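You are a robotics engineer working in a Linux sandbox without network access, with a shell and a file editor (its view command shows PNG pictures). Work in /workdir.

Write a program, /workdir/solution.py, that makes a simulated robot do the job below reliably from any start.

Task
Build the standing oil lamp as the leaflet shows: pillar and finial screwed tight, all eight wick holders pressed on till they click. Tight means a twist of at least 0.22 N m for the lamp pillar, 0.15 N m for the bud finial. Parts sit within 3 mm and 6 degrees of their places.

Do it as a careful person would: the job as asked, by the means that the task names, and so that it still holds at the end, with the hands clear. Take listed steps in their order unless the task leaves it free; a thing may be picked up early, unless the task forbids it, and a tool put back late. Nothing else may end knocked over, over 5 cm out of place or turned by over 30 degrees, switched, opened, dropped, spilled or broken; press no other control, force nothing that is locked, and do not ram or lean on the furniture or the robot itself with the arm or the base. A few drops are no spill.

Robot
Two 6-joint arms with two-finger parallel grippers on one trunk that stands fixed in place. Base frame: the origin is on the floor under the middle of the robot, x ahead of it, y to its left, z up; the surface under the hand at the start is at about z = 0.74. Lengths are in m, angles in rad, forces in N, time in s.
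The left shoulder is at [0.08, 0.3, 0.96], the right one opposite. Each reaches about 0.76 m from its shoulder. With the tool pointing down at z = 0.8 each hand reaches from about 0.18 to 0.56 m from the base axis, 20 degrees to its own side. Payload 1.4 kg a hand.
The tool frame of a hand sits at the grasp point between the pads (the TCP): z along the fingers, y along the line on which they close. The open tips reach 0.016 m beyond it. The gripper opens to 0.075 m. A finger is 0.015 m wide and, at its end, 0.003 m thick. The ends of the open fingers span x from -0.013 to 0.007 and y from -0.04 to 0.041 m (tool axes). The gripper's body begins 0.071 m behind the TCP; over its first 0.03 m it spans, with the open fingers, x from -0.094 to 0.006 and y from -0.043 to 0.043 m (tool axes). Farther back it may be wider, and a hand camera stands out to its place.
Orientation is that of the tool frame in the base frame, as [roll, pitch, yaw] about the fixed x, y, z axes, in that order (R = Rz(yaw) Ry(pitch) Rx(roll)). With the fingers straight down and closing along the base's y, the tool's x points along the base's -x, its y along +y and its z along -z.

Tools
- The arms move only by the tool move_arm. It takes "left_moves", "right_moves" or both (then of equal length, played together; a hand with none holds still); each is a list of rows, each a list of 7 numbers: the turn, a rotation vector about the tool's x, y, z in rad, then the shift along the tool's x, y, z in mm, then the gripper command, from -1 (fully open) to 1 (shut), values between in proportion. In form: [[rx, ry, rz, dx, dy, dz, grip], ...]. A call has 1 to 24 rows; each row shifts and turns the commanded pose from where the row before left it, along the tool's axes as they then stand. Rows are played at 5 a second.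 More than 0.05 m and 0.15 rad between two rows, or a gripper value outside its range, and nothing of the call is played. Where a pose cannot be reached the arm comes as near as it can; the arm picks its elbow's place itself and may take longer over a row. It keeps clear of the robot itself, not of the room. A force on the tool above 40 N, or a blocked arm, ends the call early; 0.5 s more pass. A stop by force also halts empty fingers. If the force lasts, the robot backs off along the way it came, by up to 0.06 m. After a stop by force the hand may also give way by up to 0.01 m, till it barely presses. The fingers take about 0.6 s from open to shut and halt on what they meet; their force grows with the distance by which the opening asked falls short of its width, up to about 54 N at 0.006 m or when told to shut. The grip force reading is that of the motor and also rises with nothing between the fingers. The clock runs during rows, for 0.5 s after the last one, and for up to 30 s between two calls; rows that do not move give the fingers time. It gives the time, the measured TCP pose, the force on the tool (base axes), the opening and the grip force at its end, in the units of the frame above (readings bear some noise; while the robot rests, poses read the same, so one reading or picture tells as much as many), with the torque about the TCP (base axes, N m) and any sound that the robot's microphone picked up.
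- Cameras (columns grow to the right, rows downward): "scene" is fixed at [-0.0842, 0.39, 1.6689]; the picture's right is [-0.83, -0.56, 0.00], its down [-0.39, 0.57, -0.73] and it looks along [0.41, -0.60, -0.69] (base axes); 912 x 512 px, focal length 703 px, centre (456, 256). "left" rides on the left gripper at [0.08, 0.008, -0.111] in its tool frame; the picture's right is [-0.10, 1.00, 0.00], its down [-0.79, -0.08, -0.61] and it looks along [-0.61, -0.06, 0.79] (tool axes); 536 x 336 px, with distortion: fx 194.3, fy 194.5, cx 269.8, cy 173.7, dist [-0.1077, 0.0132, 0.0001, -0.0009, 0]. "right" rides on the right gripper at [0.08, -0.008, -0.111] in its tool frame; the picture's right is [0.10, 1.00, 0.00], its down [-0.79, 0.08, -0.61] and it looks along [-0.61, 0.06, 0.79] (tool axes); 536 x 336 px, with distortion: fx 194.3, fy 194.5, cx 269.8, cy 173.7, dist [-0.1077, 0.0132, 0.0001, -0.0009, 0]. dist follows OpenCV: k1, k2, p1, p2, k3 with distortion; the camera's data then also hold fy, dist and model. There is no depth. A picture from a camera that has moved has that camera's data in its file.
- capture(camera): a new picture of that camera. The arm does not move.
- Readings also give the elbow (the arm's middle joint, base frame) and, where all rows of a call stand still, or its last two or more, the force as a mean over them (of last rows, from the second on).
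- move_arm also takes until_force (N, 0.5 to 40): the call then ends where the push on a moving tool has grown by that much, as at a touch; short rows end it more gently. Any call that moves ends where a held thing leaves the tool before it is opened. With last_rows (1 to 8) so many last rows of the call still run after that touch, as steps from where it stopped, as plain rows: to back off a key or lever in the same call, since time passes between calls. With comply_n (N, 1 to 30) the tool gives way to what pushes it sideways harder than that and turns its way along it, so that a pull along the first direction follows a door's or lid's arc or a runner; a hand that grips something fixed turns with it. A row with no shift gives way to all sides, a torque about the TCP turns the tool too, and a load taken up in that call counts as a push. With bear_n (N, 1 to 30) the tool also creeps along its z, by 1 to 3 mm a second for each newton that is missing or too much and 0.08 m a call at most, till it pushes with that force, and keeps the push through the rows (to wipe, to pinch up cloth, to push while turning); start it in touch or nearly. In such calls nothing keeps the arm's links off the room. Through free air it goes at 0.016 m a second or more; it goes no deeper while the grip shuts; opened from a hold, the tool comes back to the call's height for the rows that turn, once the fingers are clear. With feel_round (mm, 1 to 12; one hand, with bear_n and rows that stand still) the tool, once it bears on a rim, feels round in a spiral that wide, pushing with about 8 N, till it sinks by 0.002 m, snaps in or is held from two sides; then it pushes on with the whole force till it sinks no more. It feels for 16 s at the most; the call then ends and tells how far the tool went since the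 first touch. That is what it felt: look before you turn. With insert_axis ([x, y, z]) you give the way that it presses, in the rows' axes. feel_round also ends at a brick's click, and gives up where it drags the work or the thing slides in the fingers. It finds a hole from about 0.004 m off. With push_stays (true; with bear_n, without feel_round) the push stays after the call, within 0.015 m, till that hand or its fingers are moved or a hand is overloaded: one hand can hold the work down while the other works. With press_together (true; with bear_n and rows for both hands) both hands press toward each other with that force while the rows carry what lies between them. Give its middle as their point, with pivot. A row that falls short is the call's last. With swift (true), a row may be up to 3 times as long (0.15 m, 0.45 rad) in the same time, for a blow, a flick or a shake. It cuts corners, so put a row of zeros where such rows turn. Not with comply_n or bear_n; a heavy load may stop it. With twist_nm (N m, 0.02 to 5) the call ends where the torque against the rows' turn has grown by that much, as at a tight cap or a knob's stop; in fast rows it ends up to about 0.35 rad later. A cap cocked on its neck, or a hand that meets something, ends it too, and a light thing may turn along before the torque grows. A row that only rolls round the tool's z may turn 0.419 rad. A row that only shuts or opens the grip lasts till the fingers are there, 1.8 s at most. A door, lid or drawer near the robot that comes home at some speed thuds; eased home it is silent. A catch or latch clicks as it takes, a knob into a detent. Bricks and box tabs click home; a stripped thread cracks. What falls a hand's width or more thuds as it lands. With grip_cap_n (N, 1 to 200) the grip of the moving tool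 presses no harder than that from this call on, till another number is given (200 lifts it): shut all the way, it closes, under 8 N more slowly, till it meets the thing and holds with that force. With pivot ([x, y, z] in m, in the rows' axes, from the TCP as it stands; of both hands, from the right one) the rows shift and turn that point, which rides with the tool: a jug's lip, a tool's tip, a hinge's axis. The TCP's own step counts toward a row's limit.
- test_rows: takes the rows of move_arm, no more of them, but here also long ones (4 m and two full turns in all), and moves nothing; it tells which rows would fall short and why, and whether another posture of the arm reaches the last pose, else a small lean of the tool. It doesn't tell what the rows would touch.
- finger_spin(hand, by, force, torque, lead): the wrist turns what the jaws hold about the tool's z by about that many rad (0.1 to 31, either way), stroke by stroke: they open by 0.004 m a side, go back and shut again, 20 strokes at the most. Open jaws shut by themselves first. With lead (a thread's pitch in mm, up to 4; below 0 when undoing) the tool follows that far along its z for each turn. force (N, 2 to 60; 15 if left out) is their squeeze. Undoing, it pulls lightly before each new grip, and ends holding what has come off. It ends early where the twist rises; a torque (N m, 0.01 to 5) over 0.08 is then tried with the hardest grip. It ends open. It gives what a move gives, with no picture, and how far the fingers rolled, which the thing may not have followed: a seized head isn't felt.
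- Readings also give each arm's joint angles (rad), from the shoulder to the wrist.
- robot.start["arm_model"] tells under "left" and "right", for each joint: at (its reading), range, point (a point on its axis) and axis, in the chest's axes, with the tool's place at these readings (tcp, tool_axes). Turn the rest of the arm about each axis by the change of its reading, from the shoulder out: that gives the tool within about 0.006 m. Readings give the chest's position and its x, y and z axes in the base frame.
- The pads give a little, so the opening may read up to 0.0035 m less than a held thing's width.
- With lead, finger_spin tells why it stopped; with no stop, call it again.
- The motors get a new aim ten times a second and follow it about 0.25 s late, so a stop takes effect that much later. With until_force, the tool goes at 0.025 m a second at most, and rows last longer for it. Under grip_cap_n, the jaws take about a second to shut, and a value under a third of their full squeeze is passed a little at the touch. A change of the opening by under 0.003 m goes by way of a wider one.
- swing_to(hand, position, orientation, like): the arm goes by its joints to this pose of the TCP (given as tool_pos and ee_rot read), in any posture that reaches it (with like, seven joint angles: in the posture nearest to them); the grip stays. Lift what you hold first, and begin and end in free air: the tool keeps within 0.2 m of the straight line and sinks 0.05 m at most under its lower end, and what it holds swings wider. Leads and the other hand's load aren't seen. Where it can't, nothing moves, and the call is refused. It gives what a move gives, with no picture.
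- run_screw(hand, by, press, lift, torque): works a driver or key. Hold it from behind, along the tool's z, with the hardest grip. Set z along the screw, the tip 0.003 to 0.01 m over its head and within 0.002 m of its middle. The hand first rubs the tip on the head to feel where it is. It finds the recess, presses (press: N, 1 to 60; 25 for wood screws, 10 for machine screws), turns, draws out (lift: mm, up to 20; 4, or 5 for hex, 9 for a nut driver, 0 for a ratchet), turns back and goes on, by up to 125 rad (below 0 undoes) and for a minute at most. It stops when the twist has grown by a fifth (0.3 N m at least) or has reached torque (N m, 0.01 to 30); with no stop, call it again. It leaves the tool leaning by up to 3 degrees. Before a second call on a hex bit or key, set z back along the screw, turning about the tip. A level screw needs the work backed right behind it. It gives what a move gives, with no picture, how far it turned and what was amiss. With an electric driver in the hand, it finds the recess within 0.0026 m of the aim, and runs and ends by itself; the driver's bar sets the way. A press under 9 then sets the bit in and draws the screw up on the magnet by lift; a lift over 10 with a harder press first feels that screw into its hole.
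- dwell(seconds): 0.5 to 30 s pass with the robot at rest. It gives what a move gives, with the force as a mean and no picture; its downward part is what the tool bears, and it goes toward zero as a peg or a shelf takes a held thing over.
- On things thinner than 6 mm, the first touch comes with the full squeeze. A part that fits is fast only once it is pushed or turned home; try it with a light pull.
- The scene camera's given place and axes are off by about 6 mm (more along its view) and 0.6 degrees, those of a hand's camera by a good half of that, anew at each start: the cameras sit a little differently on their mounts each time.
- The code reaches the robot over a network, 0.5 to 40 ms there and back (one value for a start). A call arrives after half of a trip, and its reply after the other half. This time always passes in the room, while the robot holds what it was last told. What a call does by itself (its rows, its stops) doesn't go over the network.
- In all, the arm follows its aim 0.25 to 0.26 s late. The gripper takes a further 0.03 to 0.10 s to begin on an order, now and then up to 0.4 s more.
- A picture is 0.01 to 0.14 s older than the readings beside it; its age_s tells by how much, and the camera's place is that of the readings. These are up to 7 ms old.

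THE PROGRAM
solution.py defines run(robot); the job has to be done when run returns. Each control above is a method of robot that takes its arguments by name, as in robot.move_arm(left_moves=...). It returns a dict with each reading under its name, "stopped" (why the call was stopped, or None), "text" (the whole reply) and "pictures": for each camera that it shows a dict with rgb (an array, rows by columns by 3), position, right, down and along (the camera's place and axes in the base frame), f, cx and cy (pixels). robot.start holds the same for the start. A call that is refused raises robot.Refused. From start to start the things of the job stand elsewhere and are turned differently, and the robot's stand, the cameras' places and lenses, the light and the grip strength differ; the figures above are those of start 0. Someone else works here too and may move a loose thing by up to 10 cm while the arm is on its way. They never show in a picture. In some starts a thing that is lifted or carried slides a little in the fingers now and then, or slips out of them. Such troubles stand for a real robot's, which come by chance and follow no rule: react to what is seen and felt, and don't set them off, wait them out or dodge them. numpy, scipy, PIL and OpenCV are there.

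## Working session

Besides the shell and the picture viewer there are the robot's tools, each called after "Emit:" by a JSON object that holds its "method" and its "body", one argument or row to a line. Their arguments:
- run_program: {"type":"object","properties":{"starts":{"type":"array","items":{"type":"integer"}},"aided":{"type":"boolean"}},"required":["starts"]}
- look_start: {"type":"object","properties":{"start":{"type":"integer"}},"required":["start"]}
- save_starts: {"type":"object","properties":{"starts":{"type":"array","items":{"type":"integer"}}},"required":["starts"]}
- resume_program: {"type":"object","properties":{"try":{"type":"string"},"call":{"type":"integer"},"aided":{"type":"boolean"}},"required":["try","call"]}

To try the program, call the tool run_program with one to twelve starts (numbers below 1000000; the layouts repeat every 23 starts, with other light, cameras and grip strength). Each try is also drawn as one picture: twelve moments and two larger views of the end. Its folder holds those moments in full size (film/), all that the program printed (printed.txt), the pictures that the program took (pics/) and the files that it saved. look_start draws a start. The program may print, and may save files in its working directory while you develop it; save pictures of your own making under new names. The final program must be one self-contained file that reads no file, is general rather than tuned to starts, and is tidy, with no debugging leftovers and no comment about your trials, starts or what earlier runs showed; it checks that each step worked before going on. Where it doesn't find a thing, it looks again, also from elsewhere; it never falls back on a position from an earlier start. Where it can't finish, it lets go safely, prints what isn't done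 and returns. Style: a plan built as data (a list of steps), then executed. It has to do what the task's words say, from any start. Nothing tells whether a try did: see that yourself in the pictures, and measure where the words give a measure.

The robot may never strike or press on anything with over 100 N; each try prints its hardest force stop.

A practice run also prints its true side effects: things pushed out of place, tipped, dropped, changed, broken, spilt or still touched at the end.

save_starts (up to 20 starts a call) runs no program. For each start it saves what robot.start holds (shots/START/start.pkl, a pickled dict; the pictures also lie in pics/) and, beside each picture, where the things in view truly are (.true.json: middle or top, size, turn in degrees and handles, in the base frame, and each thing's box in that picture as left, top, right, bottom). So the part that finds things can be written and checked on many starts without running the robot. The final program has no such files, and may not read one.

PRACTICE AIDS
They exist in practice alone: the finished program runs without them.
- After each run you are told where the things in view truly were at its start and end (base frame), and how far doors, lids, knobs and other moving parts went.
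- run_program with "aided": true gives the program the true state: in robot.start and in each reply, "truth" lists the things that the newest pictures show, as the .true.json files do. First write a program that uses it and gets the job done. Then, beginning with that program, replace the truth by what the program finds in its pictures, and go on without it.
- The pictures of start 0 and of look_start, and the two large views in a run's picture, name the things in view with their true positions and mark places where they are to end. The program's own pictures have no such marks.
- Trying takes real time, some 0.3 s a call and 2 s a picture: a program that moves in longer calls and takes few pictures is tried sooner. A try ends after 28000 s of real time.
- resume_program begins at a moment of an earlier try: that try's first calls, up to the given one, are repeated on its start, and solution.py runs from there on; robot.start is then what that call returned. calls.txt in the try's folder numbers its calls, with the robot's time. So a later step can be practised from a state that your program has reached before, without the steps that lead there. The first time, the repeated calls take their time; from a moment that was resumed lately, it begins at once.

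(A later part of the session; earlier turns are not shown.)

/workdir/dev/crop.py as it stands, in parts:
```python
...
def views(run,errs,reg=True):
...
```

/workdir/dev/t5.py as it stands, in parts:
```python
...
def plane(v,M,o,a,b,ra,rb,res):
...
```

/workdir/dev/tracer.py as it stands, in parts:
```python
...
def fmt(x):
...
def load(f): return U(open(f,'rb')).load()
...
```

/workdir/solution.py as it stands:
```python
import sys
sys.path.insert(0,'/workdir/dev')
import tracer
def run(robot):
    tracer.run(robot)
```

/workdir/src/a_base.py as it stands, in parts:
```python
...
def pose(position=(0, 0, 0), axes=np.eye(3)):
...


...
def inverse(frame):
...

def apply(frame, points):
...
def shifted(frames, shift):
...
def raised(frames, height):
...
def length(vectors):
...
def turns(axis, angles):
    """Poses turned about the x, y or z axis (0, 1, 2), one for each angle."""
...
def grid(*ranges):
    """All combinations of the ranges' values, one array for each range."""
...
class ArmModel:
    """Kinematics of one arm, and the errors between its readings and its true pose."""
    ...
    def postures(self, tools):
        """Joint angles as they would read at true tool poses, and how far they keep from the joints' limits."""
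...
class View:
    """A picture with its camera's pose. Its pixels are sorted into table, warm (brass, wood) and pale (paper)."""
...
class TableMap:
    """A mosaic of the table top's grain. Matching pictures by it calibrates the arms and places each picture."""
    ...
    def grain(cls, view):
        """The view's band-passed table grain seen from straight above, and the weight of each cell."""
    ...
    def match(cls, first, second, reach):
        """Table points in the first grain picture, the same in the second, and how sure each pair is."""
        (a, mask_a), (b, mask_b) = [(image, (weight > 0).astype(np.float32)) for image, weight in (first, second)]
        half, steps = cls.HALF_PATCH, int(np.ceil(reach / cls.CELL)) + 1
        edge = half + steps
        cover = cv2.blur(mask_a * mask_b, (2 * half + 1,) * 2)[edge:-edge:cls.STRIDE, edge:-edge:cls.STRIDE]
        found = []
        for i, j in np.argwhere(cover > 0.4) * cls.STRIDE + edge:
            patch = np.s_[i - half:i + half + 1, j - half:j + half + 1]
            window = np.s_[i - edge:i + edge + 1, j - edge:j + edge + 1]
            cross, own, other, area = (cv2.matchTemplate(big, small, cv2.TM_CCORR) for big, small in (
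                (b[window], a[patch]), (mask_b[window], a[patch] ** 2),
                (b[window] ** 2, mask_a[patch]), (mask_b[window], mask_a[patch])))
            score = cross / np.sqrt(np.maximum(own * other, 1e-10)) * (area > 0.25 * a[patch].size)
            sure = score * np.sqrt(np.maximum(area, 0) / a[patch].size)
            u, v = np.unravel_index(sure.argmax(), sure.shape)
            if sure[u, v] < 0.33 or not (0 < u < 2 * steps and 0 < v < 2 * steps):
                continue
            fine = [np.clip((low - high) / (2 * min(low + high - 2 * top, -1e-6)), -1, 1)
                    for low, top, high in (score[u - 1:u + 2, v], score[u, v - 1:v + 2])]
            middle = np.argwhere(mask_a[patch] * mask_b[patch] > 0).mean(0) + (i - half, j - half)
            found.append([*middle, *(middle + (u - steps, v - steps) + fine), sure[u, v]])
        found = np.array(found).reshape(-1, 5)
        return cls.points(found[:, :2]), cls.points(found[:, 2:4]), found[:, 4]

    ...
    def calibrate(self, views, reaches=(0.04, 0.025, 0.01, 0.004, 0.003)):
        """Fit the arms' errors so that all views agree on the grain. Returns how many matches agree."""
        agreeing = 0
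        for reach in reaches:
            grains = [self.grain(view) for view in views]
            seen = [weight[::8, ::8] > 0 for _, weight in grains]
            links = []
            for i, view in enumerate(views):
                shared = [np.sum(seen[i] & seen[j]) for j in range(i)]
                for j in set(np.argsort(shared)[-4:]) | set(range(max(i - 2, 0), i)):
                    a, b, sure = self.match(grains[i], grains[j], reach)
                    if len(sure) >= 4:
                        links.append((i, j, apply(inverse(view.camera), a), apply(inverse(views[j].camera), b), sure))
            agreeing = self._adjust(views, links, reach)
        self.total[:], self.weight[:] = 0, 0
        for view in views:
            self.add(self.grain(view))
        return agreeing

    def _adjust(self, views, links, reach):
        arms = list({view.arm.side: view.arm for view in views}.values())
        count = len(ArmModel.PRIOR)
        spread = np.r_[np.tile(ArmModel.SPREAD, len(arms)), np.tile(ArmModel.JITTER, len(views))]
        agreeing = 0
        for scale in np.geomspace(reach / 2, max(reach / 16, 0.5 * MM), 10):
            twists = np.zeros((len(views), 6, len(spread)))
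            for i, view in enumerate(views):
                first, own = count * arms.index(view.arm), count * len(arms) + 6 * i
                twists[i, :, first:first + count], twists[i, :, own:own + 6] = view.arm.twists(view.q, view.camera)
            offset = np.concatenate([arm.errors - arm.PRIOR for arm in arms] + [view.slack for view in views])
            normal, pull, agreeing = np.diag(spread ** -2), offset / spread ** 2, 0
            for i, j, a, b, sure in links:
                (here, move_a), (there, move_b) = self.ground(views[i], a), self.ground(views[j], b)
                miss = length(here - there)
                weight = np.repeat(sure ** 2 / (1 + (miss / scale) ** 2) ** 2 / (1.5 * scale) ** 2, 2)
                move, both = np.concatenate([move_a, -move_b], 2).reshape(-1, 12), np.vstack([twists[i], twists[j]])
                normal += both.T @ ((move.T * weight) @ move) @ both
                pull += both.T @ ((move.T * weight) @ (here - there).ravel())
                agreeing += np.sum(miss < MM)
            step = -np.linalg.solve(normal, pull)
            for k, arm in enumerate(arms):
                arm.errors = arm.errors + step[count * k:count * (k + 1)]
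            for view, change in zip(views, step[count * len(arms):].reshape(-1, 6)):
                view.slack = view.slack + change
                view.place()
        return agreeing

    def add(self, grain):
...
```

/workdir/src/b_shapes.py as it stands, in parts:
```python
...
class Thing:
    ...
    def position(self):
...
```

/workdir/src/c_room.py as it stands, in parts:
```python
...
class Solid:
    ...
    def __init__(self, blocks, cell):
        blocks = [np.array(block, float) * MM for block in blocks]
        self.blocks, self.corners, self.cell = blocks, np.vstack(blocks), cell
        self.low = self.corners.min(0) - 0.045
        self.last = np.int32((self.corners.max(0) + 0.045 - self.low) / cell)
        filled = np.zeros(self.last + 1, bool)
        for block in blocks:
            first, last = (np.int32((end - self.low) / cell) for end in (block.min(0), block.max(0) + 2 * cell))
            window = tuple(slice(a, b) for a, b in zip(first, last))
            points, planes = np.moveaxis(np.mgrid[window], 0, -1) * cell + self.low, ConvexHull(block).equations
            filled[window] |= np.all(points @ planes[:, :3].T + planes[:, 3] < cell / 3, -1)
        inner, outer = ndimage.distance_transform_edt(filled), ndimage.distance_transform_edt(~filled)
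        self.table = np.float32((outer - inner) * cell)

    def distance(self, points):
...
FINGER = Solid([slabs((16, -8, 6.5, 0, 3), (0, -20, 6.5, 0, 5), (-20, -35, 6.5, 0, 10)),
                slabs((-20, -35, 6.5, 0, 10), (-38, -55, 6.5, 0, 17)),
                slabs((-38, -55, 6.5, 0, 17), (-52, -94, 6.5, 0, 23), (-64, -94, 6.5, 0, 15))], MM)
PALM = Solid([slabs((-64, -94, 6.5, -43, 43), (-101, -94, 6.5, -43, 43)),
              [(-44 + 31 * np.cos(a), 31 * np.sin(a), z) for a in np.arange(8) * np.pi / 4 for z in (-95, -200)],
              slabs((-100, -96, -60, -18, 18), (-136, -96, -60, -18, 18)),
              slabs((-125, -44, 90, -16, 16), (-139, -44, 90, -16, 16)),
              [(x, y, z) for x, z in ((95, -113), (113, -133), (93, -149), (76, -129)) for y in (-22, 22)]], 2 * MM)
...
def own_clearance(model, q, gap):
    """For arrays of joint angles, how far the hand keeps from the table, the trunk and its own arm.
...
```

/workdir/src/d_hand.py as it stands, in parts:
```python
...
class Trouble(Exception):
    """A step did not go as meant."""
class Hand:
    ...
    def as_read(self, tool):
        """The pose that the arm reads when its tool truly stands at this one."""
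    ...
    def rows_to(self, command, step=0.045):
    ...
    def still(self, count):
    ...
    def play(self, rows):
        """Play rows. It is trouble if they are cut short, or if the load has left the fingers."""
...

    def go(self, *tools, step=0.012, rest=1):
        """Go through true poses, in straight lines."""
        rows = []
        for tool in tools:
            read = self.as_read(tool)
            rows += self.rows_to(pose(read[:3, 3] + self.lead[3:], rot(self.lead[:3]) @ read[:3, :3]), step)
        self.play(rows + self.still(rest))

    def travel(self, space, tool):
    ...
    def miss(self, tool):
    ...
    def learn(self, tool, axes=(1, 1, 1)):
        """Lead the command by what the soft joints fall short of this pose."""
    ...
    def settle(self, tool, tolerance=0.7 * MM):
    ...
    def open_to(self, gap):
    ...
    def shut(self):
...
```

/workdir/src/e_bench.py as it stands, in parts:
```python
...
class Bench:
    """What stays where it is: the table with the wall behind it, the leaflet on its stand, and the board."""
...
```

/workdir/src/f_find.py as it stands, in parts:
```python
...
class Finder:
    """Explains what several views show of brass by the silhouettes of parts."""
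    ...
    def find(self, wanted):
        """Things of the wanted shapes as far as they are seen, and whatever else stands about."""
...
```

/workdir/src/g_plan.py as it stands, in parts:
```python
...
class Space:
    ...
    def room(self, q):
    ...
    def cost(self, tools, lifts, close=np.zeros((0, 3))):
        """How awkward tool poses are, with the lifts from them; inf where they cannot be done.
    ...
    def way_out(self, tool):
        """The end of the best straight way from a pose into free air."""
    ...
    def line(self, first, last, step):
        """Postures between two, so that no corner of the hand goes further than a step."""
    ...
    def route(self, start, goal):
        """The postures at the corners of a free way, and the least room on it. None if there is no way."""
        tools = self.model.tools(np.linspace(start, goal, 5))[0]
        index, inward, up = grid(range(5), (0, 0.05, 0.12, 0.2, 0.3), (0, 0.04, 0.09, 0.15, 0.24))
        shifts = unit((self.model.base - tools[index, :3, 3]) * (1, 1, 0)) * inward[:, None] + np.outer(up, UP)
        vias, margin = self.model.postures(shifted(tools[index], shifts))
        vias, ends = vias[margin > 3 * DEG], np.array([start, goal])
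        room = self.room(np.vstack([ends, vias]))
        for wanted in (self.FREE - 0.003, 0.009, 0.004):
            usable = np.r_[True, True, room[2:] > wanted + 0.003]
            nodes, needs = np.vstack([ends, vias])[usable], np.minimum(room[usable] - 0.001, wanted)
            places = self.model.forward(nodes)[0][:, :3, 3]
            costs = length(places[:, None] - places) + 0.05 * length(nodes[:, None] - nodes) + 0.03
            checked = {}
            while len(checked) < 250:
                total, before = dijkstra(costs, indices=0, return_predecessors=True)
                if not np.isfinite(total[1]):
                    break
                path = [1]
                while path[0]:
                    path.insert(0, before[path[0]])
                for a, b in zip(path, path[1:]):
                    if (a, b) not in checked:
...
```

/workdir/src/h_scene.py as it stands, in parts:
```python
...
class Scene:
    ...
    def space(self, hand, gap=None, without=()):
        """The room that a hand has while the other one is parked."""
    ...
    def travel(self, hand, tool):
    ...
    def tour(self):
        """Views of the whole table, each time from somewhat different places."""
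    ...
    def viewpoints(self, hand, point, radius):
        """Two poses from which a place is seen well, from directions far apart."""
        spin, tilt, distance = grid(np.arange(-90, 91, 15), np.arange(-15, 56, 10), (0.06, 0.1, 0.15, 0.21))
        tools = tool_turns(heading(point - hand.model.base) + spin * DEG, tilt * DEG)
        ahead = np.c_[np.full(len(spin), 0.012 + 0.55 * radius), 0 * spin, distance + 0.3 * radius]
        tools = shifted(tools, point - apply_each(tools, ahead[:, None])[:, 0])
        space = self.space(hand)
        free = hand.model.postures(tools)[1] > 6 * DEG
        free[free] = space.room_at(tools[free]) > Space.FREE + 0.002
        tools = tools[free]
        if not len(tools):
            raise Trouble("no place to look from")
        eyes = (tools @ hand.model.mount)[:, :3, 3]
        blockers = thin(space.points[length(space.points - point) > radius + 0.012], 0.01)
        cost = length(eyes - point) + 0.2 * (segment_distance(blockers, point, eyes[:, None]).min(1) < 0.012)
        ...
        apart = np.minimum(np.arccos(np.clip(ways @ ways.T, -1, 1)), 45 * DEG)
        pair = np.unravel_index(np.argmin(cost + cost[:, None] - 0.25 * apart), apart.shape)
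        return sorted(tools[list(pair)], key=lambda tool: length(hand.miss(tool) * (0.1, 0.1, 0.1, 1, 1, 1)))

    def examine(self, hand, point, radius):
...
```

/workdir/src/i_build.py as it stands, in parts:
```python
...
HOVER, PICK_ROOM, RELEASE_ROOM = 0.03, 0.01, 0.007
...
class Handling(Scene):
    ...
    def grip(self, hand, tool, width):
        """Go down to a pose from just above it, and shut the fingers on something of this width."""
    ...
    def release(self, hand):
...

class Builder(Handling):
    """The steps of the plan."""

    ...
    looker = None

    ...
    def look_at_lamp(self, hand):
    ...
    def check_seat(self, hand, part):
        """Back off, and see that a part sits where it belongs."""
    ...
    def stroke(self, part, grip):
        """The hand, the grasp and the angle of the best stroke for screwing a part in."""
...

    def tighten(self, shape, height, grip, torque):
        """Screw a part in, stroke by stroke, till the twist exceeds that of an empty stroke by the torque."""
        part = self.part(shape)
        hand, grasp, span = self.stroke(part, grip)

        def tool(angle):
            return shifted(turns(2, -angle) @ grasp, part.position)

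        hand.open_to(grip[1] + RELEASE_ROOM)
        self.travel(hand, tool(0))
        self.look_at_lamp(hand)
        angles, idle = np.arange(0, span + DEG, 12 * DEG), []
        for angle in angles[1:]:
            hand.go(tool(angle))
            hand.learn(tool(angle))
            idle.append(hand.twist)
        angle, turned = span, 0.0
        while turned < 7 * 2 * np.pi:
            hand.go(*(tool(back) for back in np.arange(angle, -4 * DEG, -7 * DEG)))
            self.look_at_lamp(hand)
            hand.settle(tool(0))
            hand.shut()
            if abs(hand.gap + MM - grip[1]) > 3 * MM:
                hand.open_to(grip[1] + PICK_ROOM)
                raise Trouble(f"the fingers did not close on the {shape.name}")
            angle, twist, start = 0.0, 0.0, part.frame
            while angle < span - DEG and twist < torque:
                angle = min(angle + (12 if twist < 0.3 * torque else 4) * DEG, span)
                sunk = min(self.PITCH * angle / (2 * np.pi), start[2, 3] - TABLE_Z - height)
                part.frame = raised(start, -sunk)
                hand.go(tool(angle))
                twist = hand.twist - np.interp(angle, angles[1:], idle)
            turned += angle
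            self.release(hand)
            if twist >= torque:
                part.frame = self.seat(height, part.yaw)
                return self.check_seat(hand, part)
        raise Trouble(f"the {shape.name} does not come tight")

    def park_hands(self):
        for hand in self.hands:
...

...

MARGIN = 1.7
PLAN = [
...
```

```bash
cd /workdir/runs/016_start0; wc log.txt; tail -2 calls.txt; grep -v -E "travel|look\(" log.txt | cut -c1-170 | sed -n 1,75p
```

```text
  308  4291 23661 log.txt
626 815.8 s move_arm
627 815.8 s capture
   0    0 ===== 0 find the foot
   0    0 survey()
  46  124 inspect(R foot@[ 449.5 -338.8  740. ]/0)
  51  160  fit foot@[ 450.1 -339.6  740.4]/-0 1 [v48 v51] share 0.93 d [ 0.6 -0.8  0.4] r [ 0. -0. -0.]
  51  161 ===== 1 slide the drip plate on
  51  161 fetch(drip p . [R])
  51  162  next_move([drip p@[ 463.8 -492.5  740. ]/0] . [R]) -> [Move(R drip p@[ 463.8 -492.5  740. ]/0 c1.4 tilt10) True] 
  51  162  inspect(R drip p@[ 463.8 -492.5  740. ]/0)
  55  173   fit drip p@[ 464.9 -492.7  739.9]/-0 1 [v53 v55] share 0.84 d [ 1.2 -0.2 -0.1] r [-0. -0. -0.]
  55  175  next_move([drip p@[ 464.9 -492.7  739.9]/-0] . [R]) -> [Move(R drip p@[ 464.9 -492.7  739.9]/-0 c1.4 tilt10) True] 
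  55  175  pick(Move(R drip p@[ 464.9 -492.7  739.9]/-0 c1.4 tilt10))
  59  181    settle(T[ 462.  -492.7  810.2]/t10 0.002) -> None miss [ 0.1 -0.3  0.4  0.7 -0.3  1. ]
  61  183   fit drip p@[ 464.5 -493.2  740.2]/-0 1 [v61] share 0.82 d [-0.4 -0.5  0.2] r [-0. -0. -0.]
  63  185   settle(T[ 463.  -493.2  788.5]/t10 0.0015) -> None miss [ 0.2  0.   0.3 -0.7  0.8 -1. ]
  71  192   lower(T[ 463.  -493.2  764.5]/t10 0.01) -> 0.0003724 miss [ 0.2  0.1  0.3  0.  -0.1 -0.4] F[-0.3, -0.8, 1.2] 
  72  194   shut() -> None gap 24.5
  74  197   fit drip p@[ 462.4 -491.1  761.4]/-0 1 [v74] share 0.86 d [ 0.4  0.6 -0. ] r [ 0.5 -0.5 -0. ]
  74  197 enter(R . 0.08245 0.012)
  78  206   settle(T[ 447.4 -340.   901.6]/t10 0.002) -> None miss [-0.2  0.3 -0.6 -1.6 -0.2 -0.1]
  80  208  fit drip p@[ 447.7 -338.6  871.8]/1 1 [v80] share 0.79 d [ 0.1 -0.  -0.2] r [-0.1  1.7 -0. ]
  80  208  fit foot@[ 448.6 -339.4  740.4]/-0 1 [v80] share 0.84 d [-1.4  0.2  0. ] r [ 0.  0. -0.]
  85  214  settle(T[ 446.2 -339.8  889.8]/t11) -> None miss [-0.2 -0.1 -0.4 -0.1  0.4 -0.6]
  96  223  lower(T[ 446.2 -339.8  867.8]/t11 0.015) -> 0.001301 miss [-0.1  0.4 -0.3  0.   0.4 -1.3] F[0.1, 0.0, -1.7] 
 112  239 lower(T[ 446.2 -339.8  797.3]/t11 0.1 0.004 0.004 0.005) -> -0.0007545 miss [-0.2  0.3 -0.3  0.2  0.5  0.8] F[0.0, 0.4, 6.9] 
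 112  239 release(R)
 114  241 check_seat(R drip p@[ 448.6 -339.4  772.4]/0)
 116  243  fit foot@[ 448.7 -338.8  740.4]/-0 2 [v116] share 0.79 d [ 0.   0.5 -0. ] r [-0. -0. -0.]
 116  243  fit drip p@[ 448.7 -338.8  772.2]/-0 1 [v116] share 0.69 d [-0.  -0.  -0.2] r [-0. -0.  0.]
 116  243 /check_seat -> None [0.6855 -0.0002005]
 116  243 ===== 2 slide the knop on
 116  243 fetch(knop . [R])
 116  244  next_move([knop@[ 318.  -207.8  740. ]/0] . [R]) -> [Move(R knop@[ 318.  -207.8  740. ]/0 c0.8 tilt10) True] 
 116  244  inspect(R knop@[ 318.  -207.8  740. ]/0)
 120  252   fit knop@[ 317.7 -208.   740.1]/-0 1 [v118 v120] share 0.84 d [-0.3 -0.3  0.1] r [-0. -0. -0.]
 120  253  next_move([knop@[ 317.7 -208.   740.1]/-0] . [R]) -> [Move(R knop@[ 317.7 -208.   740.1]/-0 c0.8 tilt10) True] 
 120  253  pick(Move(R knop@[ 317.7 -208.   740.1]/-0 c0.8 tilt10))
 124  260    settle(T[ 318.  -211.   808.9]/t10 0.002) -> None miss [ 0.6 -0.3  0.2  0.8  1.6  0.7]
 126  262   fit knop@[ 317.7 -207.7  740.2]/-0 1 [v126] share 0.84 d [0.  0.3 0.1] r [ 0.  0. -0.]
 127  263   settle(T[ 317.9 -209.2  787.1]/t10 0.0015) -> None miss [ 0.5 -0.  -0.1 -0.7 -0.  -0.9]
 135  270   lower(T[ 317.9 -209.2  763.1]/t10 0.01) -> -0.0001223 miss [ 0.5  0.1 -0.2 -0.1 -0.3  0.1] F[1.3, -1.1, 0.7] 
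 136  271   shut() -> None gap 41.6
 138  274   fit knop@[ 318.6 -207.7  766.9]/0 1 [v138] share 0.79 d [-0.7  0.4 -0.3] r [0.7 0.  0. ]
 138  274 enter(R . 0.05845 0.012)
 142  286   settle(T[ 446.3 -339.5  899.8]/t9 0.002) -> None miss [-0.2  0.3 -0.3  0.1 -0.9  1.1]
 144  288  fit knop@[ 446.4 -336.   869.6]/-96 1 [v144] share 0.76 d [ 0.9  0.2 -1.1] r [-0.   0.8  0. ]
 144  288  fit foot@[ 448.8 -339.1  740.4]/-0 2 [v144] share 0.88 d [ 0.1 -0.2  0. ] r [-0.  0. -0.]
 149  295  settle(T[ 446.  -339.9  888.9]/t10) -> None miss [-0.1 -0.1  0.1 -1.3  0.  -1.6]
 161  311  lower(T[ 446.  -339.9  866.9]/t10 0.015) -> 2.833e-05 miss [-0.2  0.2  0.2 -0.6  0.1 -0. ] F[1.2, -0.2, -1.1] 
 172  330 lower(T[ 446.  -339.9  820.4]/t10 0.1 0.004 0.004 0.005) -> -0.002075 miss [-0.4  0.4  0.2 -0.3  0.2  2.1] F[0.3, 0.9, 5.4] 
 172  330 release(R)
 174  333 check_seat(R knop@[ 448.8 -339.1  796.4]/-96)
 176  336  fit foot@[ 448.8 -338.9  740.4]/-0 3 [v176] share 0.72 d [ 0.   0.2 -0. ] r [-0. -0.  0.]
 176  336  fit knop@[ 448.8 -338.9  796.2]/-96 1 [v176] share 0.55 d [-0.   0.  -0.3] r [ 0. -0.  0.]
 176  336 /check_seat -> None [0.5452 -0.0002706]
 176  336 ===== 3 slide the ribbed ring on
 176  337 fetch(ribbed . [R L])
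 176  337  next_move([ribbed@[420.  -4. 740.]/0] . [R L]) -> [Move(R ribbed@[420.  -4. 740.]/0 c1.4 tilt5) True] 
 176  337  inspect(R ribbed@[420.  -4. 740.]/0)
 180  346   fit ribbed@[420.2  -3.8 740.3]/0 1 [v178 v180] share 0.73 d [0.2 0.2 0.3] r [0. 0. 0.]
 180  348  next_move([ribbed@[420.2  -3.8 740.3]/0] . [R L]) -> [Move(R ribbed@[420.2  -3.8 740.3]/0 c1.4 tilt10) True] 
 180  348  pick(Move(R ribbed@[420.2  -3.8 740.3]/0 c1.4 tilt10))
 183  354    settle(T[418.6  -5.5 799.6]/t10 0.002) -> None miss [ 0.3  0.2  0.6 -0.8 -0.7  1.2]
 185  355   fit ribbed@[419.7  -3.6 740.4]/-0 1 [v185] share 0.85 d [-0.4  0.3  0.1] r [ 0. -0. -0.]
 187  358   settle(T[418.7  -4.7 785.7]/t10 0.0015) -> None miss [ 0.5  0.2  0.4  0.  -0.  -0.8]
 195  364   lower(T[418.7  -4.7 761.7]/t10 0.01) -> -0.001298 miss [0.5 0.1 0.4 0.3 0.6 1.3] F[-1.6, -1.4, 0.9] 
 196  366   shut() -> None gap 33.5
 198  368   fit ribbed@[418.6  -4.7 764.1]/-0 1 [v198] share 0.81 d [-0.1  1.2  0.1] r [-0.7  0.5 -0. ]
 198  368 enter(R . 0.02845 0.012)
 201  377   settle(T[ 446.8 -341.5  896.6]/t11 0.002) -> None miss [ 0.3  0.1  0.3 -0.1  0.1  0.2]
 203  380  fit ribbed@[ 447.2 -340.3  871.3]/-12 1 [v203] share 0.77 d [ 0.6  0.5 -0.9] r [-1.9  2.5 -0. ]
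 203  380  fit foot@[ 449.1 -338.8  740.4]/-0 3 [v203] share 0.72 d [ 0.3  0.  -0. ] r [-0. -0. -0.]
 205  383  settle(T[ 446.6 -341.9  885.3]/t14) -> None miss [ 0.5 -0.1  0.2  0.2 -0.2 -0.5]
 216  397  lower(T[ 446.6 -341.9  863.3]/t14 0.015) -> -0.0003025 miss [-0.1 -0.   0.2  0.2  0.4  0.3] F[-2.2, 1.3, -0.4] 
 221  406 lower(T[ 446.6 -341.9  846.9]/t14 0.1 0.004 0.004 0.005) -> -0.0009742 miss [-0.2 -0.1  0.2  0.3 -0.   1. ] F[0.8, -0.3, 9.4] 
 221  406 release(R)
```

```bash
cd /workdir/runs/016_start0; grep -v -E "travel|look\(|settle|next_move|inspect|fetch" log.txt | cut -c1-150 | sed -n '/===== 4/,$p' | tail -n +8; awk '$1>=268 && $1<=300' moves.txt | cut -c1-110
```

```text
 250  445 enter(R . 0.005447 0.005447)
 255  453  fit pillar@[ 445.6 -336.8  871.4]/37 1 [v255] share 0.79 d [ 0.4  0.5 -1.2] r [-0.3  0.2  0. ]
 255  453  fit foot@[ 448.7 -339.1  740.4]/0 4 [v255] share 0.69 d [-0.4  0.3  0. ] r [-0.  0.  0.]
 267  469  lower(T[ 443.2 -339.9  926.7]/t19 0.008447) -> -0.001396 miss [-0.1  0.3 -0.2 -1.9  0.1  1.4] F[0.0, 0.8, -0.1] 
 267  469 start_thread(R T[ 443.2 -339.9  926.7]/t19 [ 0.4 -0.3  0.8])
 276  492 release(R)
 278  495 check_seat(R pillar@[ 448.7 -339.1  849.4]/36)
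 280  498  fit foot@[ 449.7 -338.3  740.4]/0 5 [v280] share 0.81 d [ 1.   0.8 -0. ] r [-0.  0.  0.]
 280  498  fit pillar@[ 449.7 -338.3  848.6]/36 1 [v280] share 0.75 d [ 0.   0.  -0.8] r [-0. -0. -0.]
 280  498 /check_seat -> None [0.7513 -0.0008047]
 280  498 ===== 5 screw the pillar tight
 280  498 stroke(pillar@[ 449.7 -338.3  849.4]/36 [0.0386 0.0344]) -> [R T[-2.  -6.1 45. ]/t45 2.723] 
 288  511 fit foot@[ 449.3 -338.8  740.4]/-0 5 [v288] share 0.64 d [-0.4 -0.6 -0. ] r [ 0.  0. -0.]
 303  534 fit foot@[ 449.8 -339.1  740.4]/0 5 [v303] share 0.43 d [ 0.5 -0.2 -0. ] r [0. 0. 0.]
 307  537 shut() -> None gap 32.9
 320  566 release(R)
 324  581 fit foot@[ 450.  -340.   740.4]/0 5 [v324] share 0.47 d [ 0.3 -0.9 -0. ] r [-0. -0.  0.]
 330  585 shut() -> None gap 33.1
 343  620 release(R)
 347  634 fit foot@[ 449.4 -341.   740.4]/0 5 [v347] share 0.61 d [-0.6 -1.  -0. ] r [-0. -0. -0.]
 350  637 shut() -> None gap 32.4
 363  668 release(R)
 367  680 fit foot@[ 449.2 -341.9  740.4]/0 5 [v367] share 0.65 d [-0.2 -0.8 -0. ] r [-0. -0.  0.]
 370  684 shut() -> None gap 33.2
 383  714 release(R)
 387  727 fit foot@[ 449.5 -342.2  740.4]/0 5 [v387] share 0.68 d [ 0.3 -0.4 -0. ] r [-0.  0. -0.]
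 389  730 shut() -> None gap 32.6
 402  764 release(R)
 406  780 fit foot@[ 448.9 -341.1  740.4]/0 5 [v406] share 0.69 d [-0.6  1.1 -0. ] r [0. 0. 0.]
 412  787 shut() -> None gap 32.7
 425  822 release(R)
 429  839 fit foot@[ 449.3 -342.1  740.4]/0 5 [v429] share 0.68 d [ 0.4 -1.  -0. ] r [-0. -0.  0.]
 433  845 shut() -> None gap 32.6
 446  892 release(R)
 450  910 fit foot@[ 449.3 -342.4  740.4]/0 5 [v450] share 0.72 d [ 0.  -0.3 -0. ] r [0. 0. 0.]
 452  914 shut() -> None gap 32.9
 466  970 release(R)
 470  990 fit foot@[ 449.4 -342.4  740.4]/0 5 [v470] share 0.73 d [ 0.  0. -0.] r [ 0.  0. -0.]
 472  995 shut() -> None gap 32.9
 485 1041 release(R)
 489 1065 fit foot@[ 449.6 -342.7  740.4]/0 5 [v489] share 0.70 d [ 0.2 -0.3 -0. ] r [-0. -0.  0.]
 495 1074 shut() -> None gap 32.4
 508 1119 release(R)
 512 1142 fit foot@[ 449.5 -342.6  740.4]/0 5 [v512] share 0.70 d [-0.1  0.1 -0. ] r [-0.  0.  0.]
 516 1147 shut() -> None gap 33.0
 529 1195 release(R)
 533 1215 fit foot@[ 449.9 -343.   740.4]/0 5 [v533] share 0.70 d [ 0.4 -0.4 -0. ] r [-0. -0. -0.]
 537 1221 shut() -> None gap 33.0
 553 1270 release(R)
 555 1273 check_seat(R pillar@[ 449.9 -343.   844.4]/36)
 557 1275  fit foot@[ 450.8 -342.   740.4]/0 5 [v557] share 0.52 d [ 0.9  1.  -0. ] r [-0.  0. -0.]
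 557 1275  fit pillar@[ 450.8 -342.   842.6]/36 1 [v557] share 0.73 d [ 0.   0.  -1.8] r [ 0. -0. -0.]
 557 1275 /check_seat -> None [0.7341 -0.001799]
 557 1275 ===== 6 slide the five-beaked dish on
 561 1286   fit five-b@[ 438.2 -159.1  740.3]/38 1 [v559 v561] share 0.91 d [ 0.2 -0.4  0.3] r [-0.  -0.   1.9]
 561 1288  pick(Move(R five-b@[ 438.2 -159.1  740.3]/38 c1.8 tilt25))
 569 1298   fit five-b@[ 438.2 -158.9  740.3]/38 1 [v569] share 0.88 d [ 0.1  0.2 -0. ] r [-0.  0. -0.]
 579 1306   lower(T[ 435.6 -156.1  763.9]/t25 0.01) -> -0.001655 miss [-0.   0.2  0.2  0.4  0.4  1.7] F[-2.0, -0.4, 0.4] 
 580 1307   shut() -> None gap 24.6
 582 1309   fit five-b@[ 434.8 -160.1  761.5]/37 1 [v582] share 0.64 d [ 0.8 -0.6 -0.3] r [-0.  -0.4 -0.1]
 582 1309 enter(R . 0.08845 0.012)
 588 1321  fit five-b@[ 447.3 -341.7  987.1]/60 1 [v588] share 0.62 d [ 0.  -0.1 -0.5] r [-0.1  0.   0.4]
 588 1322  fit foot@[ 450.1 -340.3  740.4]/0 5 [v588] share 0.56 d [-0.7  1.7 -0. ] r [-0.  0. -0.]
 604 1343  lower(T[ 445.9 -338.5  983.5]/t25 0.015) -> -0.001594 miss [ 0.  -0.5 -0.   0.2 -0.1  1.6] F[0.7, 0.0, -2.9] 
 620 1368 lower(T[ 445.9 -338.5  907.1]/t25 0.1 0.004 0.004 0.005) -> -0.001426 miss [ 0.1 -0.5 -0.2  0.2 -0.5  1.4] F[-2.1, 1.3, 8.1] 
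 620 1368 release(R)
 622 1371 check_seat(R five-b@[ 450.1 -340.3  884.4]/60)
 624 1373  fit foot@[ 449.3 -339.6  740.4]/0 6 [v624] share 0.65 d [-0.8  0.7 -0. ] r [-0.  0.  0.]
 624 1374  fit five-b@[ 449.3 -339.6  884.4]/60 1 [v624] share 0.57 d [ 0.  0. -0.] r [ 0.   0.  -0.2]
 624 1374  fit five-b@[ 449.3 -339.6  883.1]/60 1 [v624] share 0.73 d [ 0.  -0.  -1.4] r [-0.  0.  0.]
 624 1374 /check_seat -> None [0.7266 -0.001358]
 624 1374 ===== 7 press holder 1 on the five-beaked dish
 627 1381 TROUBLE no free way
268 r 3 [ 438.7 -348.7  923.7] F [0.3, -0.1, -1.4] T [0.06, -0.02, 0.04] g5.0  
269 r 3 [ 439.9 -348.1  924.7] F [-2.9, -0.4, -2.7] T [0.01, -0.04, 0.04] g5.0  
270 r 3 [ 440.7 -348.2  924. ] F [-2.1, -0.4, -1.7] T [0.0, 0.0, 0.03] g5.1  
271 r 3 [ 441.  -348.7  924.4] F [-3.9, 1.2, -2.8] T [0.03, 0.01, 0.03] g5.1  
272 r 3 [ 441.8 -348.2  923.7] F [-3.6, -0.2, -2.3] T [0.02, -0.01, 0.03] g5.1  
273 r 3 [ 442.  -348.1  924.7] F [-3.4, -0.2, -2.6] T [0.02, 0.02, 0.02] g5.1  
274 r 3 [ 443.1 -348.5  924.4] F [-3.5, -0.2, -3.2] T [0.03, 0.02, 0.03] g5.1  
275 r 3 [ 443.4 -349.3  925.4] F [-2.9, -0.7, -1.9] T [0.04, 0.06, 0.03] g5.1  
276 r 3 [ 443.7 -349.6  926.2] F [1.5, 0.1, -1.9] T [0.03, 0.0, 0.02] g5.1  
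277 r 2 [ 443.9 -350.5  926.7] F [-2.2, 0.1, -1.7] T [0.02, 0.01, -0.05] g5.1  
278 r 2 [ 445.4 -350.5  926.4] F [-0.4, -0.2, -1.7] T [0.04, 0.05, 0.0] g13.1  
279 r 6 [ 449.1 -334.2  979.6] F [-2.7, -0.3, -1.5] T [-0.01, -0.04, 0.05] g13.1  
281 r 2 [ 448.9 -334.2  979.6] F [2.3, -0.8, 1.3] T [-0.02, -0.04, 0.04] g41.1  
282 r 2 [ 448.1 -335.   984. ] F [2.7, -1.1, 0.6] T [-0.03, -0.01, -0.03] g41.1  
283 r 24 [ 389.6 -361.7  939.5] F [0.6, -0.6, 0.5] T [-0.02, 0.06, -0.01] g41.1  
284 r 12 [ 423.4 -377.9  919. ] F [1.1, 0.1, 0.3] T [0.0, 0.07, 0.03] g41.1  
285 r 2 [ 425.3 -377.5  921.6] F [3.6, -1.3, -0.4] T [0.0, 0.04, -0.02] g41.1  
286 r 2 [ 427.2 -378.5  923.4] F [-1.6, 2.1, -1.0] T [-0.04, 0.06, -0.02] g41.1  
287 r 5 [ 437.5 -354.2  897.5] F [-0.3, -0.9, 1.7] T [-0.04, -0.01, 0.02] g41.1  
289 r 3 [ 438.1 -352.7  893.8] F [3.2, -1.3, -0.5] T [0.03, 0.04, 0.02] g41.1  
290 r 3 [ 437.7 -351.   892.6] F [2.7, -2.1, -0.4] T [0.02, 0.0, 0.04] g41.1  
291 r 3 [ 437.6 -351.6  889.7] F [2.5, -1.7, 0.1] T [0.03, 0.01, 0.08] g41.1  
292 r 3 [ 438.8 -350.8  889.4] F [3.4, -2.4, 0.4] T [0.0, 0.02, 0.01] g41.1  
293 r 3 [ 438.8 -349.4  888.4] F [2.1, -0.5, -0.9] T [0.01, 0.03, 0.06] g41.1  
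294 r 3 [ 439.4 -349.2  889. ] F [1.5, -0.5, 0.4] T [0.01, 0.02, 0.05] g41.1  
295 r 3 [ 440.1 -349.   889. ] F [-0.5, 0.4, 0.5] T [0.05, 0.04, 0.03] g41.1  
296 r 3 [ 445.8 -347.5  892.4] F [-3.0, -0.6, -0.6] T [0.0, -0.04, 0.02] g41.1  
297 r 3 [ 442.2 -347.7  891.4] F [-3.0, -1.2, -0.1] T [0.02, -0.05, 0.05] g41.1  
298 r 3 [ 444.  -346.3  891.1] F [-3.3, -0.2, 0.6] T [0.07, 0.01, 0.05] g41.1  
299 r 3 [ 443.3 -347.1  891.6] F [-3.0, -1.1, -0.8] T [0.04, 0.01, 0.02] g41.1  
300 r 3 [ 443.7 -346.9  892.9] F [-3.4, -0.2, 0.3] T [0.03, -0.02, 0.03] g41.1  
```

```bash
cd /workdir/runs; for d in 013_* 014_*; do echo $d $(stat -c %y $d/solution.py | cut -c12-19) $(ls -tr $d/pics | head -1 | xargs -I{} stat -c %y $d/pics/{} | cut -c12-19) $(stat -c %y $d/tour.pkl | cut -c12-19) $(stat -c %y $d/film.png | cut -c12-19); done; cd 016_start0;  awk '($1>=517 && $1<=529) || ($1>=538 && $1<=554)' moves.txt | cut -c1-110; tail -6 log.txt | cut -c1-200; nproc
```

```text
013_start1 22:34:20 00:00:00 00:00:00
013_start10 22:34:55 00:00:00 22:35:53 00:00:00
013_start13 22:34:22 00:00:00 22:35:27 00:00:00
013_start15 22:34:19 00:00:00 22:35:21 00:00:00
013_start2 22:34:25 00:00:00 00:00:00
013_start5 22:34:53 00:00:00 22:35:52 00:00:00
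013_start7 22:34:59 00:00:00 22:36:06 00:00:00
013_start9 22:34:58 00:00:00 22:35:59 00:00:00
014_start1 23:04:31 00:00:00 23:05:23 00:00:00
014_start2 23:04:30 00:00:00 23:05:23 00:00:00
014_start20 23:04:27 00:00:00 23:05:20 00:00:00
014_start4 23:04:29 00:00:00 23:05:20 00:00:00
517 r 3 [ 435.8 -354.8  888. ] F [0.9, -1.2, 2.6] T [-0.14, -0.26, 0.07] g33.0  
518 r 3 [ 435.3 -353.5  886.4] F [-1.1, -1.9, 2.8] T [-0.17, -0.42, 0.08] g33.0  
519 r 3 [ 435.2 -352.4  884.6] F [-3.9, -0.9, 4.5] T [-0.31, -0.39, 0.1] g33.0  
520 r 3 [ 435.  -351.5  883.6] F [-4.1, 0.6, 6.7] T [-0.38, -0.26, 0.11] g33.0  
521 r 3 [ 435.3 -350.2  882.6] F [-5.6, 0.4, 10.1] T [-0.39, -0.23, 0.12] g33.0  
522 r 3 [ 435.8 -349.8  882.3] F [-6.6, 0.5, 11.0] T [-0.29, -0.12, 0.08] g33.0  
523 r 3 [ 436.4 -349.6  882.1] F [-10.4, 2.1, 11.0] T [-0.1, -0.03, 0.06] g32.7  
524 r 3 [ 437.3 -348.7  882.8] F [-8.6, 2.7, 9.0] T [-0.06, 0.02, 0.06] g32.7  
525 r 3 [ 438.6 -348.2  883.6] F [-5.3, 4.6, 7.2] T [-0.23, 0.15, 0.13] g32.7  
526 r 3 [ 440.  -347.7  884.8] F [-5.2, 4.0, 7.3] T [-0.26, 0.19, 0.09] g32.7  
527 r 3 [ 441.2 -347.6  885.8] F [-3.4, 3.2, 6.2] T [-0.09, 0.3, 0.1] g32.7  
528 r 3 [ 442.7 -347.8  887.7] F [-2.0, 3.2, 5.3] T [-0.11, 0.43, 0.04] g32.7  
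529 r 3 [ 443.8 -348.4  889. ] F [0.3, 3.4, 5.7] T [-0.04, 0.51, 0.09] g32.7  
538 r 3 [ 435.9 -355.6  887.2] F [-0.7, -0.6, 1.4] T [-0.08, -0.43, 0.07] g33.0  
539 r 3 [ 435.2 -354.7  885.5] F [0.6, -1.3, 1.3] T [-0.23, -0.26, 0.1] g33.0  
540 r 3 [ 435.  -353.9  884.1] F [-2.7, -0.3, 2.7] T [-0.38, -0.32, 0.15] g33.0  
541 r 3 [ 434.8 -352.9  882.8] F [-2.5, 0.3, 5.9] T [-0.45, -0.25, 0.09] g33.0  
542 r 3 [ 435.3 -351.4  881.8] F [-5.8, 0.7, 8.9] T [-0.38, -0.21, 0.1] g33.0  
543 r 3 [ 435.6 -350.9  881.7] F [-3.4, 1.5, 7.0] T [-0.36, 0.07, 0.11] g33.0  
544 r 3 [ 436.4 -349.8  881.8] F [-5.4, 1.1, 5.6] T [-0.21, 0.03, 0.07] g33.0  
545 r 3 [ 437.5 -349.1  882. ] F [-7.8, 3.2, 7.1] T [-0.08, 0.04, 0.08] g33.0  
546 r 3 [ 438.8 -348.3  882.8] F [-7.1, 3.1, 6.7] T [-0.22, 0.04, 0.05] g33.0  
547 r 3 [ 439.8 -348.   883.8] F [-5.4, 4.4, 5.7] T [-0.18, 0.25, 0.07] g33.0  
548 r 3 [ 441.4 -347.8  885.6] F [-3.2, 3.4, 5.1] T [-0.22, 0.28, 0.18] g33.0  
549 r 2 [ 441.8 -347.8  886.1] F [-2.4, 2.5, 4.1] T [-0.16, 0.36, 0.25] g33.0  
550 r 2 [ 442.4 -348.   886.5] F [-3.0, 2.8, 4.4] T [0.02, 0.2, 0.25] g33.0  
551 r 2 [ 442.9 -347.9  886.9] F [-3.8, 2.7, 4.5] T [0.09, 0.16, 0.31] g33.0  
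552 r 2 [ 443.3 -348.   887.4] F [-1.6, 1.6, 4.1] T [0.02, 0.27, 0.25] g33.0  
553 r 2 [ 443.9 -348.5  888. ] F [-3.0, 2.1, 3.4] T [0.0, -0.02, 0.47] g33.1  
554 r 2 [ 443.7 -348.2  887.7] F [2.7, 4.2, 6.9] T [0.02, 0.21, -0.18] g33.1  
 624 1374 fetch(wick h . [R])
 624 1374  next_move([wick h@[ 226.  -260.3  740. ]/0 wick h@[ 232.  -153.3  740. ]/0 wick h@[ 266.8 -112.   740. ]/0 wick h@[ 314.8 -160.   740. ]/0 ..] . [R]) -> [Move(R wick h@[ 226.  -260.3  740. 
 624 1374  inspect(R wick h@[ 226.  -260.3  740. ]/0)
 626 1379   travel(. T[ 233.3 -290.7  808.9]/t15) -> None miss [ 0.8 -0.  -0.8  1.7  1.4  4.9]
 627 1380   look(R) -> v627 m55 slack[ 1.7  0.6  1.2  1.8  0.  -1.9]
 627 1381 TROUBLE no free way
2stat: cannot statx '013_start1/tour.pkl': No such file or directory
stat: cannot statx '013_start2/tour.pkl': No such file or directory
```

View /workdir/runs/016_start0/ov/624.jpg

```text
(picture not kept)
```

```bash
cd /workdir; cat > dev/d1.py <<'E'
import sys; sys.path.insert(0,'/workdir/dev')
import tracer; from tracer import *
k,n,b=load(sys.argv[1]); h=b.hands[0]
t=min((t for t in b.loose if t.shape is HOLDER),key=lambda t:length(t.position-[.226,-.26,.74]))
tools=b.viewpoints(h,t.middle,t.shape.radius); sp=b.space(h)
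for T in [h.tool]+list(tools):
    q,m=h.model.postures(T[None]); print(fmt(T),q/DEG,m/DEG,sp.room(q)*1e3,own_clearance(h.model,q,h.gap)*1e3)
a=sp.way_out(h.tool); print(fmt(a))
Q=h.model.postures(np.array([a,tools[1]]))[0]; L=sp.line(*Q,.012); print(sp.room(L)*1e3, own_clearance(h.model,L,h.gap)*1e3)
print(sp.route(*Q))
E
OMP_NUM_THREADS=1 python dev/d1.py runs/016_start0/fail.pkl
```

```text
T[ 229.8 -291.   803.8]/t14 [[-22.2   9.6 145.1  38.   79.   58.1]] [29.9] [24.2] [24.2]
T[ 233.3 -290.7  808.9]/t15 [[-22.6   8.9 144.5  39.1  78.2  58.8]] [30.5] [27.1] [27.1]
T[ 232.7 -288.3  852.2]/t25 [[  -7.6   -8.3  142.7   58.4   66.9 -107.1]] [10.9] [24.6] [24.6]
T[ 229.8 -291.   803.8]/t14
[ 24.2  20.8  17.7  15.1   9.9  -2.8 -15.  -26.6 -36.9 -45.2 -50.1 -50.4 -46.1 -48.8 -51.6 -49.6 -43.6 -34.9 -24.7 -16.   -7.1   2.4   7.2   6.9   6.9   7.    7.3   8.3   9.6  11.4  13.5  15.9  18.7
  20.5  21.1  24.6] [ 24.2  20.8  17.7  15.1   9.9  -2.8 -15.  -26.6 -36.9 -45.2 -50.1 -50.4 -46.1 -48.8 -51.6 -49.6 -43.6 -34.9 -24.7 -16.   -7.1   2.4   7.2   6.9   6.9   7.    7.3   8.3   9.6  11.4  13.5  15.9  18.7
  20.5  21.1  24.6]
None
```

```bash
cd /workdir; python - <<'E'
p='src/g_plan.py'; s=open(p).read()
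s=s.replace("grid(range(5), (0, 0.05, 0.12, 0.2, 0.3), (0, 0.04, 0.09, 0.15, 0.24))","grid(range(5), (-0.12, -0.05, 0, 0.05, 0.12, 0.2, 0.3), (0, 0.04, 0.09, 0.15, 0.24))")
s=s.replace("while len(checked) < 250:","while len(checked) < 400:")
open(p,'w').write(s)
p='src/h_scene.py'; s=open(p).read()
s=s.replace('''        pair = np.unravel_index(np.argmin(cost + cost[:, None] - 0.25 * apart), apart.shape)
        return sorted(tools[list(pair)], key=lambda tool: length(hand.miss(tool) * (0.1, 0.1, 0.1, 1, 1, 1)))
''','''        q = hand.model.postures(tools)[0]
        effort = length(q - q[:, None]) + 0.3 * length(q - hand.q)[:, None]
        pair = np.unravel_index(np.argmin(cost + cost[:, None] - 0.25 * apart + 0.03 * effort), apart.shape)
        return tools[list(pair)]
''')
open(p,'w').write(s)
p='src/d_hand.py'; s=open(p).read()
s=s.replace('''    def go(self, *tools, step=0.012, rest=1):
        """Go through true poses, in straight lines."""
        rows = []
        for tool in tools:
            read = self.as_read(tool)
            rows += self.rows_to(pose(read[:3, 3] + self.lead[3:], rot(self.lead[:3]) @ read[:3, :3]), step)
        self.play(rows + self.still(rest))
''','''    def go(self, *tools, leads=None):
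        """Go through true poses, in straight lines, with the present lead or with one for each pose."""
        rows = []
        for tool, lead in zip(tools, leads or [self.lead] * len(tools)):
            read, self.lead = self.as_read(tool), lead.copy()
            rows += self.rows_to(pose(read[:3, 3] + lead[3:], rot(lead[:3]) @ read[:3, :3]), 0.012)
        self.play(rows + self.still(1))
''')
open(p,'w').write(s)
p='src/i_build.py'; s=open(p).read()
a=s.index('    def tighten('); b=s.index('    def park_hands')
s=s[:a]+'''    def tighten(self, shape, height, grip, torque):
        """Screw a part in, stroke by stroke, till the twist exceeds that of an empty stroke by the torque."""
        part = self.part(shape)
        hand, grasp, span = self.stroke(part, grip)
        angles, leads, idle = np.arange(0, span + DEG, 12 * DEG), [], []

        def tool(angle):
            return shifted(turns(2, -angle) @ grasp, part.position)

        def swing(*stops):
            hand.go(*map(tool, stops), leads=[interpolate(angle, angles, leads) for angle in stops])

        hand.open_to(grip[1] + RELEASE_ROOM)
        self.travel(hand, tool(0))
        self.look_at_lamp(hand)
        hand.settle(tool(0))
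        for angle in angles:
            hand.go(tool(angle))
            hand.learn(tool(angle))
            leads.append(hand.lead.copy())
            idle.append(hand.twist)
        angle, idle = span, ndimage.median_filter(idle, 5)
        for _ in range(int(8 * 2 * np.pi / span)):
            swing(*np.linspace(angle, 0, int(angle / 0.14) + 2)[1:])
            self.look_at_lamp(hand)
            hand.settle(tool(0), MM)
            leads[:] = np.array(leads) + np.outer(np.exp(-angles / 0.5), hand.lead - leads[0])
            hand.shut()
            if abs(hand.gap + MM - grip[1]) > 3 * MM:
                hand.open_to(grip[1] + PICK_ROOM)
                raise Trouble(f"the fingers did not close on the {shape.name}")
            angle, twists = 0.0, [0.0, 0.0]
            while angle < span - DEG and min(twists[-2:]) < torque:
                loose = part.position[2] - TABLE_Z - height > 0.6 * self.PITCH
                step = min((48 if loose else 16 if twists[-1] < 0.5 * torque else 4) * DEG, span - angle)
                part.frame = raised(part.frame, -min(self.PITCH * step / (2 * np.pi), part.position[2] - TABLE_Z - height))
                swing(*np.linspace(angle, angle + step, int(step / 0.14) + 2)[1:])
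                angle += step
                twists.append(hand.twist - np.interp(angle, angles, idle))
            self.release(hand)
            if min(twists[-2:]) >= torque:
                return self.check_seat(hand, part)
        raise Trouble(f"the {shape.name} does not come tight")

'''+s[b:]
s=s.replace('''class Builder(Handling):''','''def interpolate(place, places, rows):
    return np.array([np.interp(place, places, column) for column in np.transpose(rows)])


class Builder(Handling):''')
s=s.replace("MARGIN = 1.7","MARGIN = 1.5")
open(p,'w').write(s)
E
OMP_NUM_THREADS=1 python dev/d1.py runs/016_start0/fail.pkl | tail -4 | cut -c1-200
cat > dev/mem.py <<'E'
import sys,resource; sys.path.insert(0,'/workdir/dev')
from tracer import *
m=lambda s:print(s,resource.getrusage(0).ru_maxrss//1024,'MB %.0fs'%(time.time()-T0))
m('import')
st,L,scene,T=pickle.load(open('runs/014_start4/tour.pkl','rb')); M={k:ArmModel(st,k) for k in('right','left')}
V=[View(p,M[s],r) for s,p,r in L]; m('views %d'%len(V))
t=TableMap(); t.calibrate(V); m('cal'); b=Bench(V); m('bench'); f=Finder(b,V); m('finder'); f.find([*SHAPES,*[HOLDER]*7]); m('find')
E
OMP_NUM_THREADS=1 python dev/mem.py; free -m
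```

```text
(array([[-0.4,  0.2,  2.5,  0.7,  1.4,  1. ],
       [-0.2,  0.1,  2.3,  0.9,  1.4,  0.4],
       [-0.1,  0.2,  1.8,  1.2,  1.3, -0.2],
       [ 0.1, -0.2,  2.5,  0.9,  1.3, -1.6]]), [np.float64(0.02018554268377168), np.float64(0.02018554268377168), np.float64(0.023792999347646365)])
import 325 MB 0s
views 22 325 MB 0s
cal 624 MB 41s
bench 624 MB 42s
finder 624 MB 44s
find 624 MB 53s
               total        used        free      shared  buff/cache   available
Mem:            3984         300        3479          13         426        3684
Swap:              0           0           0
```

```bash
cd /workdir; python - <<'E'
p='src/a_base.py'; s=open(p).read()
a=s.index('        agreeing = 0\n        for reach in reaches:'); b=s.index('    def _adjust')
s=s[:a]+'''        for reach in reaches:
            agreeing = self._adjust(views, self._link(views, reach), reach)
        self.total[:], self.weight[:] = 0, 0
        for view in views:
            self.add(self.grain(view))
        return agreeing

    def _link(self, views, reach):
        grains = [(np.float16(image), weight > 0) for image, weight in map(self.grain, views)]
        seen, links = [mask[::8, ::8] for _, mask in grains], []
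        for i, view in enumerate(views):
            shared = [np.sum(seen[i] & seen[j]) for j in range(i)]
            for j in set(np.argsort(shared)[-4:]) | set(range(max(i - 2, 0), i)):
                a, b, sure = self.match(grains[i], grains[j], reach)
                if len(sure) >= 4:
                    links.append((i, j, apply(inverse(view.camera), a), apply(inverse(views[j].camera), b), sure))
        return links

'''+s[b:]
s=s.replace("[(image, (weight > 0).astype(np.float32)) for image, weight in (first, second)]","[np.float32([image, weight > 0]) for image, weight in (first, second)]")
open(p,'w').write(s)
p='src/c_room.py'; s=open(p).read()
s=s.replace('''            filled[window] |= np.all(points @ planes[:, :3].T + planes[:, 3] < cell / 3, -1)
''','''            filled[window] |= np.all([points @ plane[:3] + plane[3] < cell / 3 for plane in planes], 0)
''').replace('''        inner, outer = ndimage.distance_transform_edt(filled), ndimage.distance_transform_edt(~filled)
        self.table = np.float32((outer - inner) * cell)
''','''        inner, outer = (np.float32(ndimage.distance_transform_edt(mask)) for mask in (filled, ~filled))
        self.table = (outer - inner) * cell
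''')
open(p,'w').write(s)
E
OMP_NUM_THREADS=1 python dev/mem.py; cd src;  python -c "
import resource
from b_shapes import *
print(resource.getrusage(0).ru_maxrss//1024)
from c_room import *
print(resource.getrusage(0).ru_maxrss//1024,FINGER.table.shape,PALM.table.shape)"; cd ..; cat > solution.py <<'E'
import sys
sys.path.insert(0,'/workdir/dev')
import tracer
def run(robot):
    tracer.run(robot,'/workdir/runs/016_start0/ck7.pkl')
E
sed -n '624p' runs/016_start0/calls.txt
```

```text
import 318 MB 0s
views 22 318 MB 0s
cal 333 MB 35s
bench 333 MB 36s
finder 333 MB 38s
find 363 MB 46s
86
319 (191, 114, 170) (150, 89, 113)
624 809.9 s capture
```

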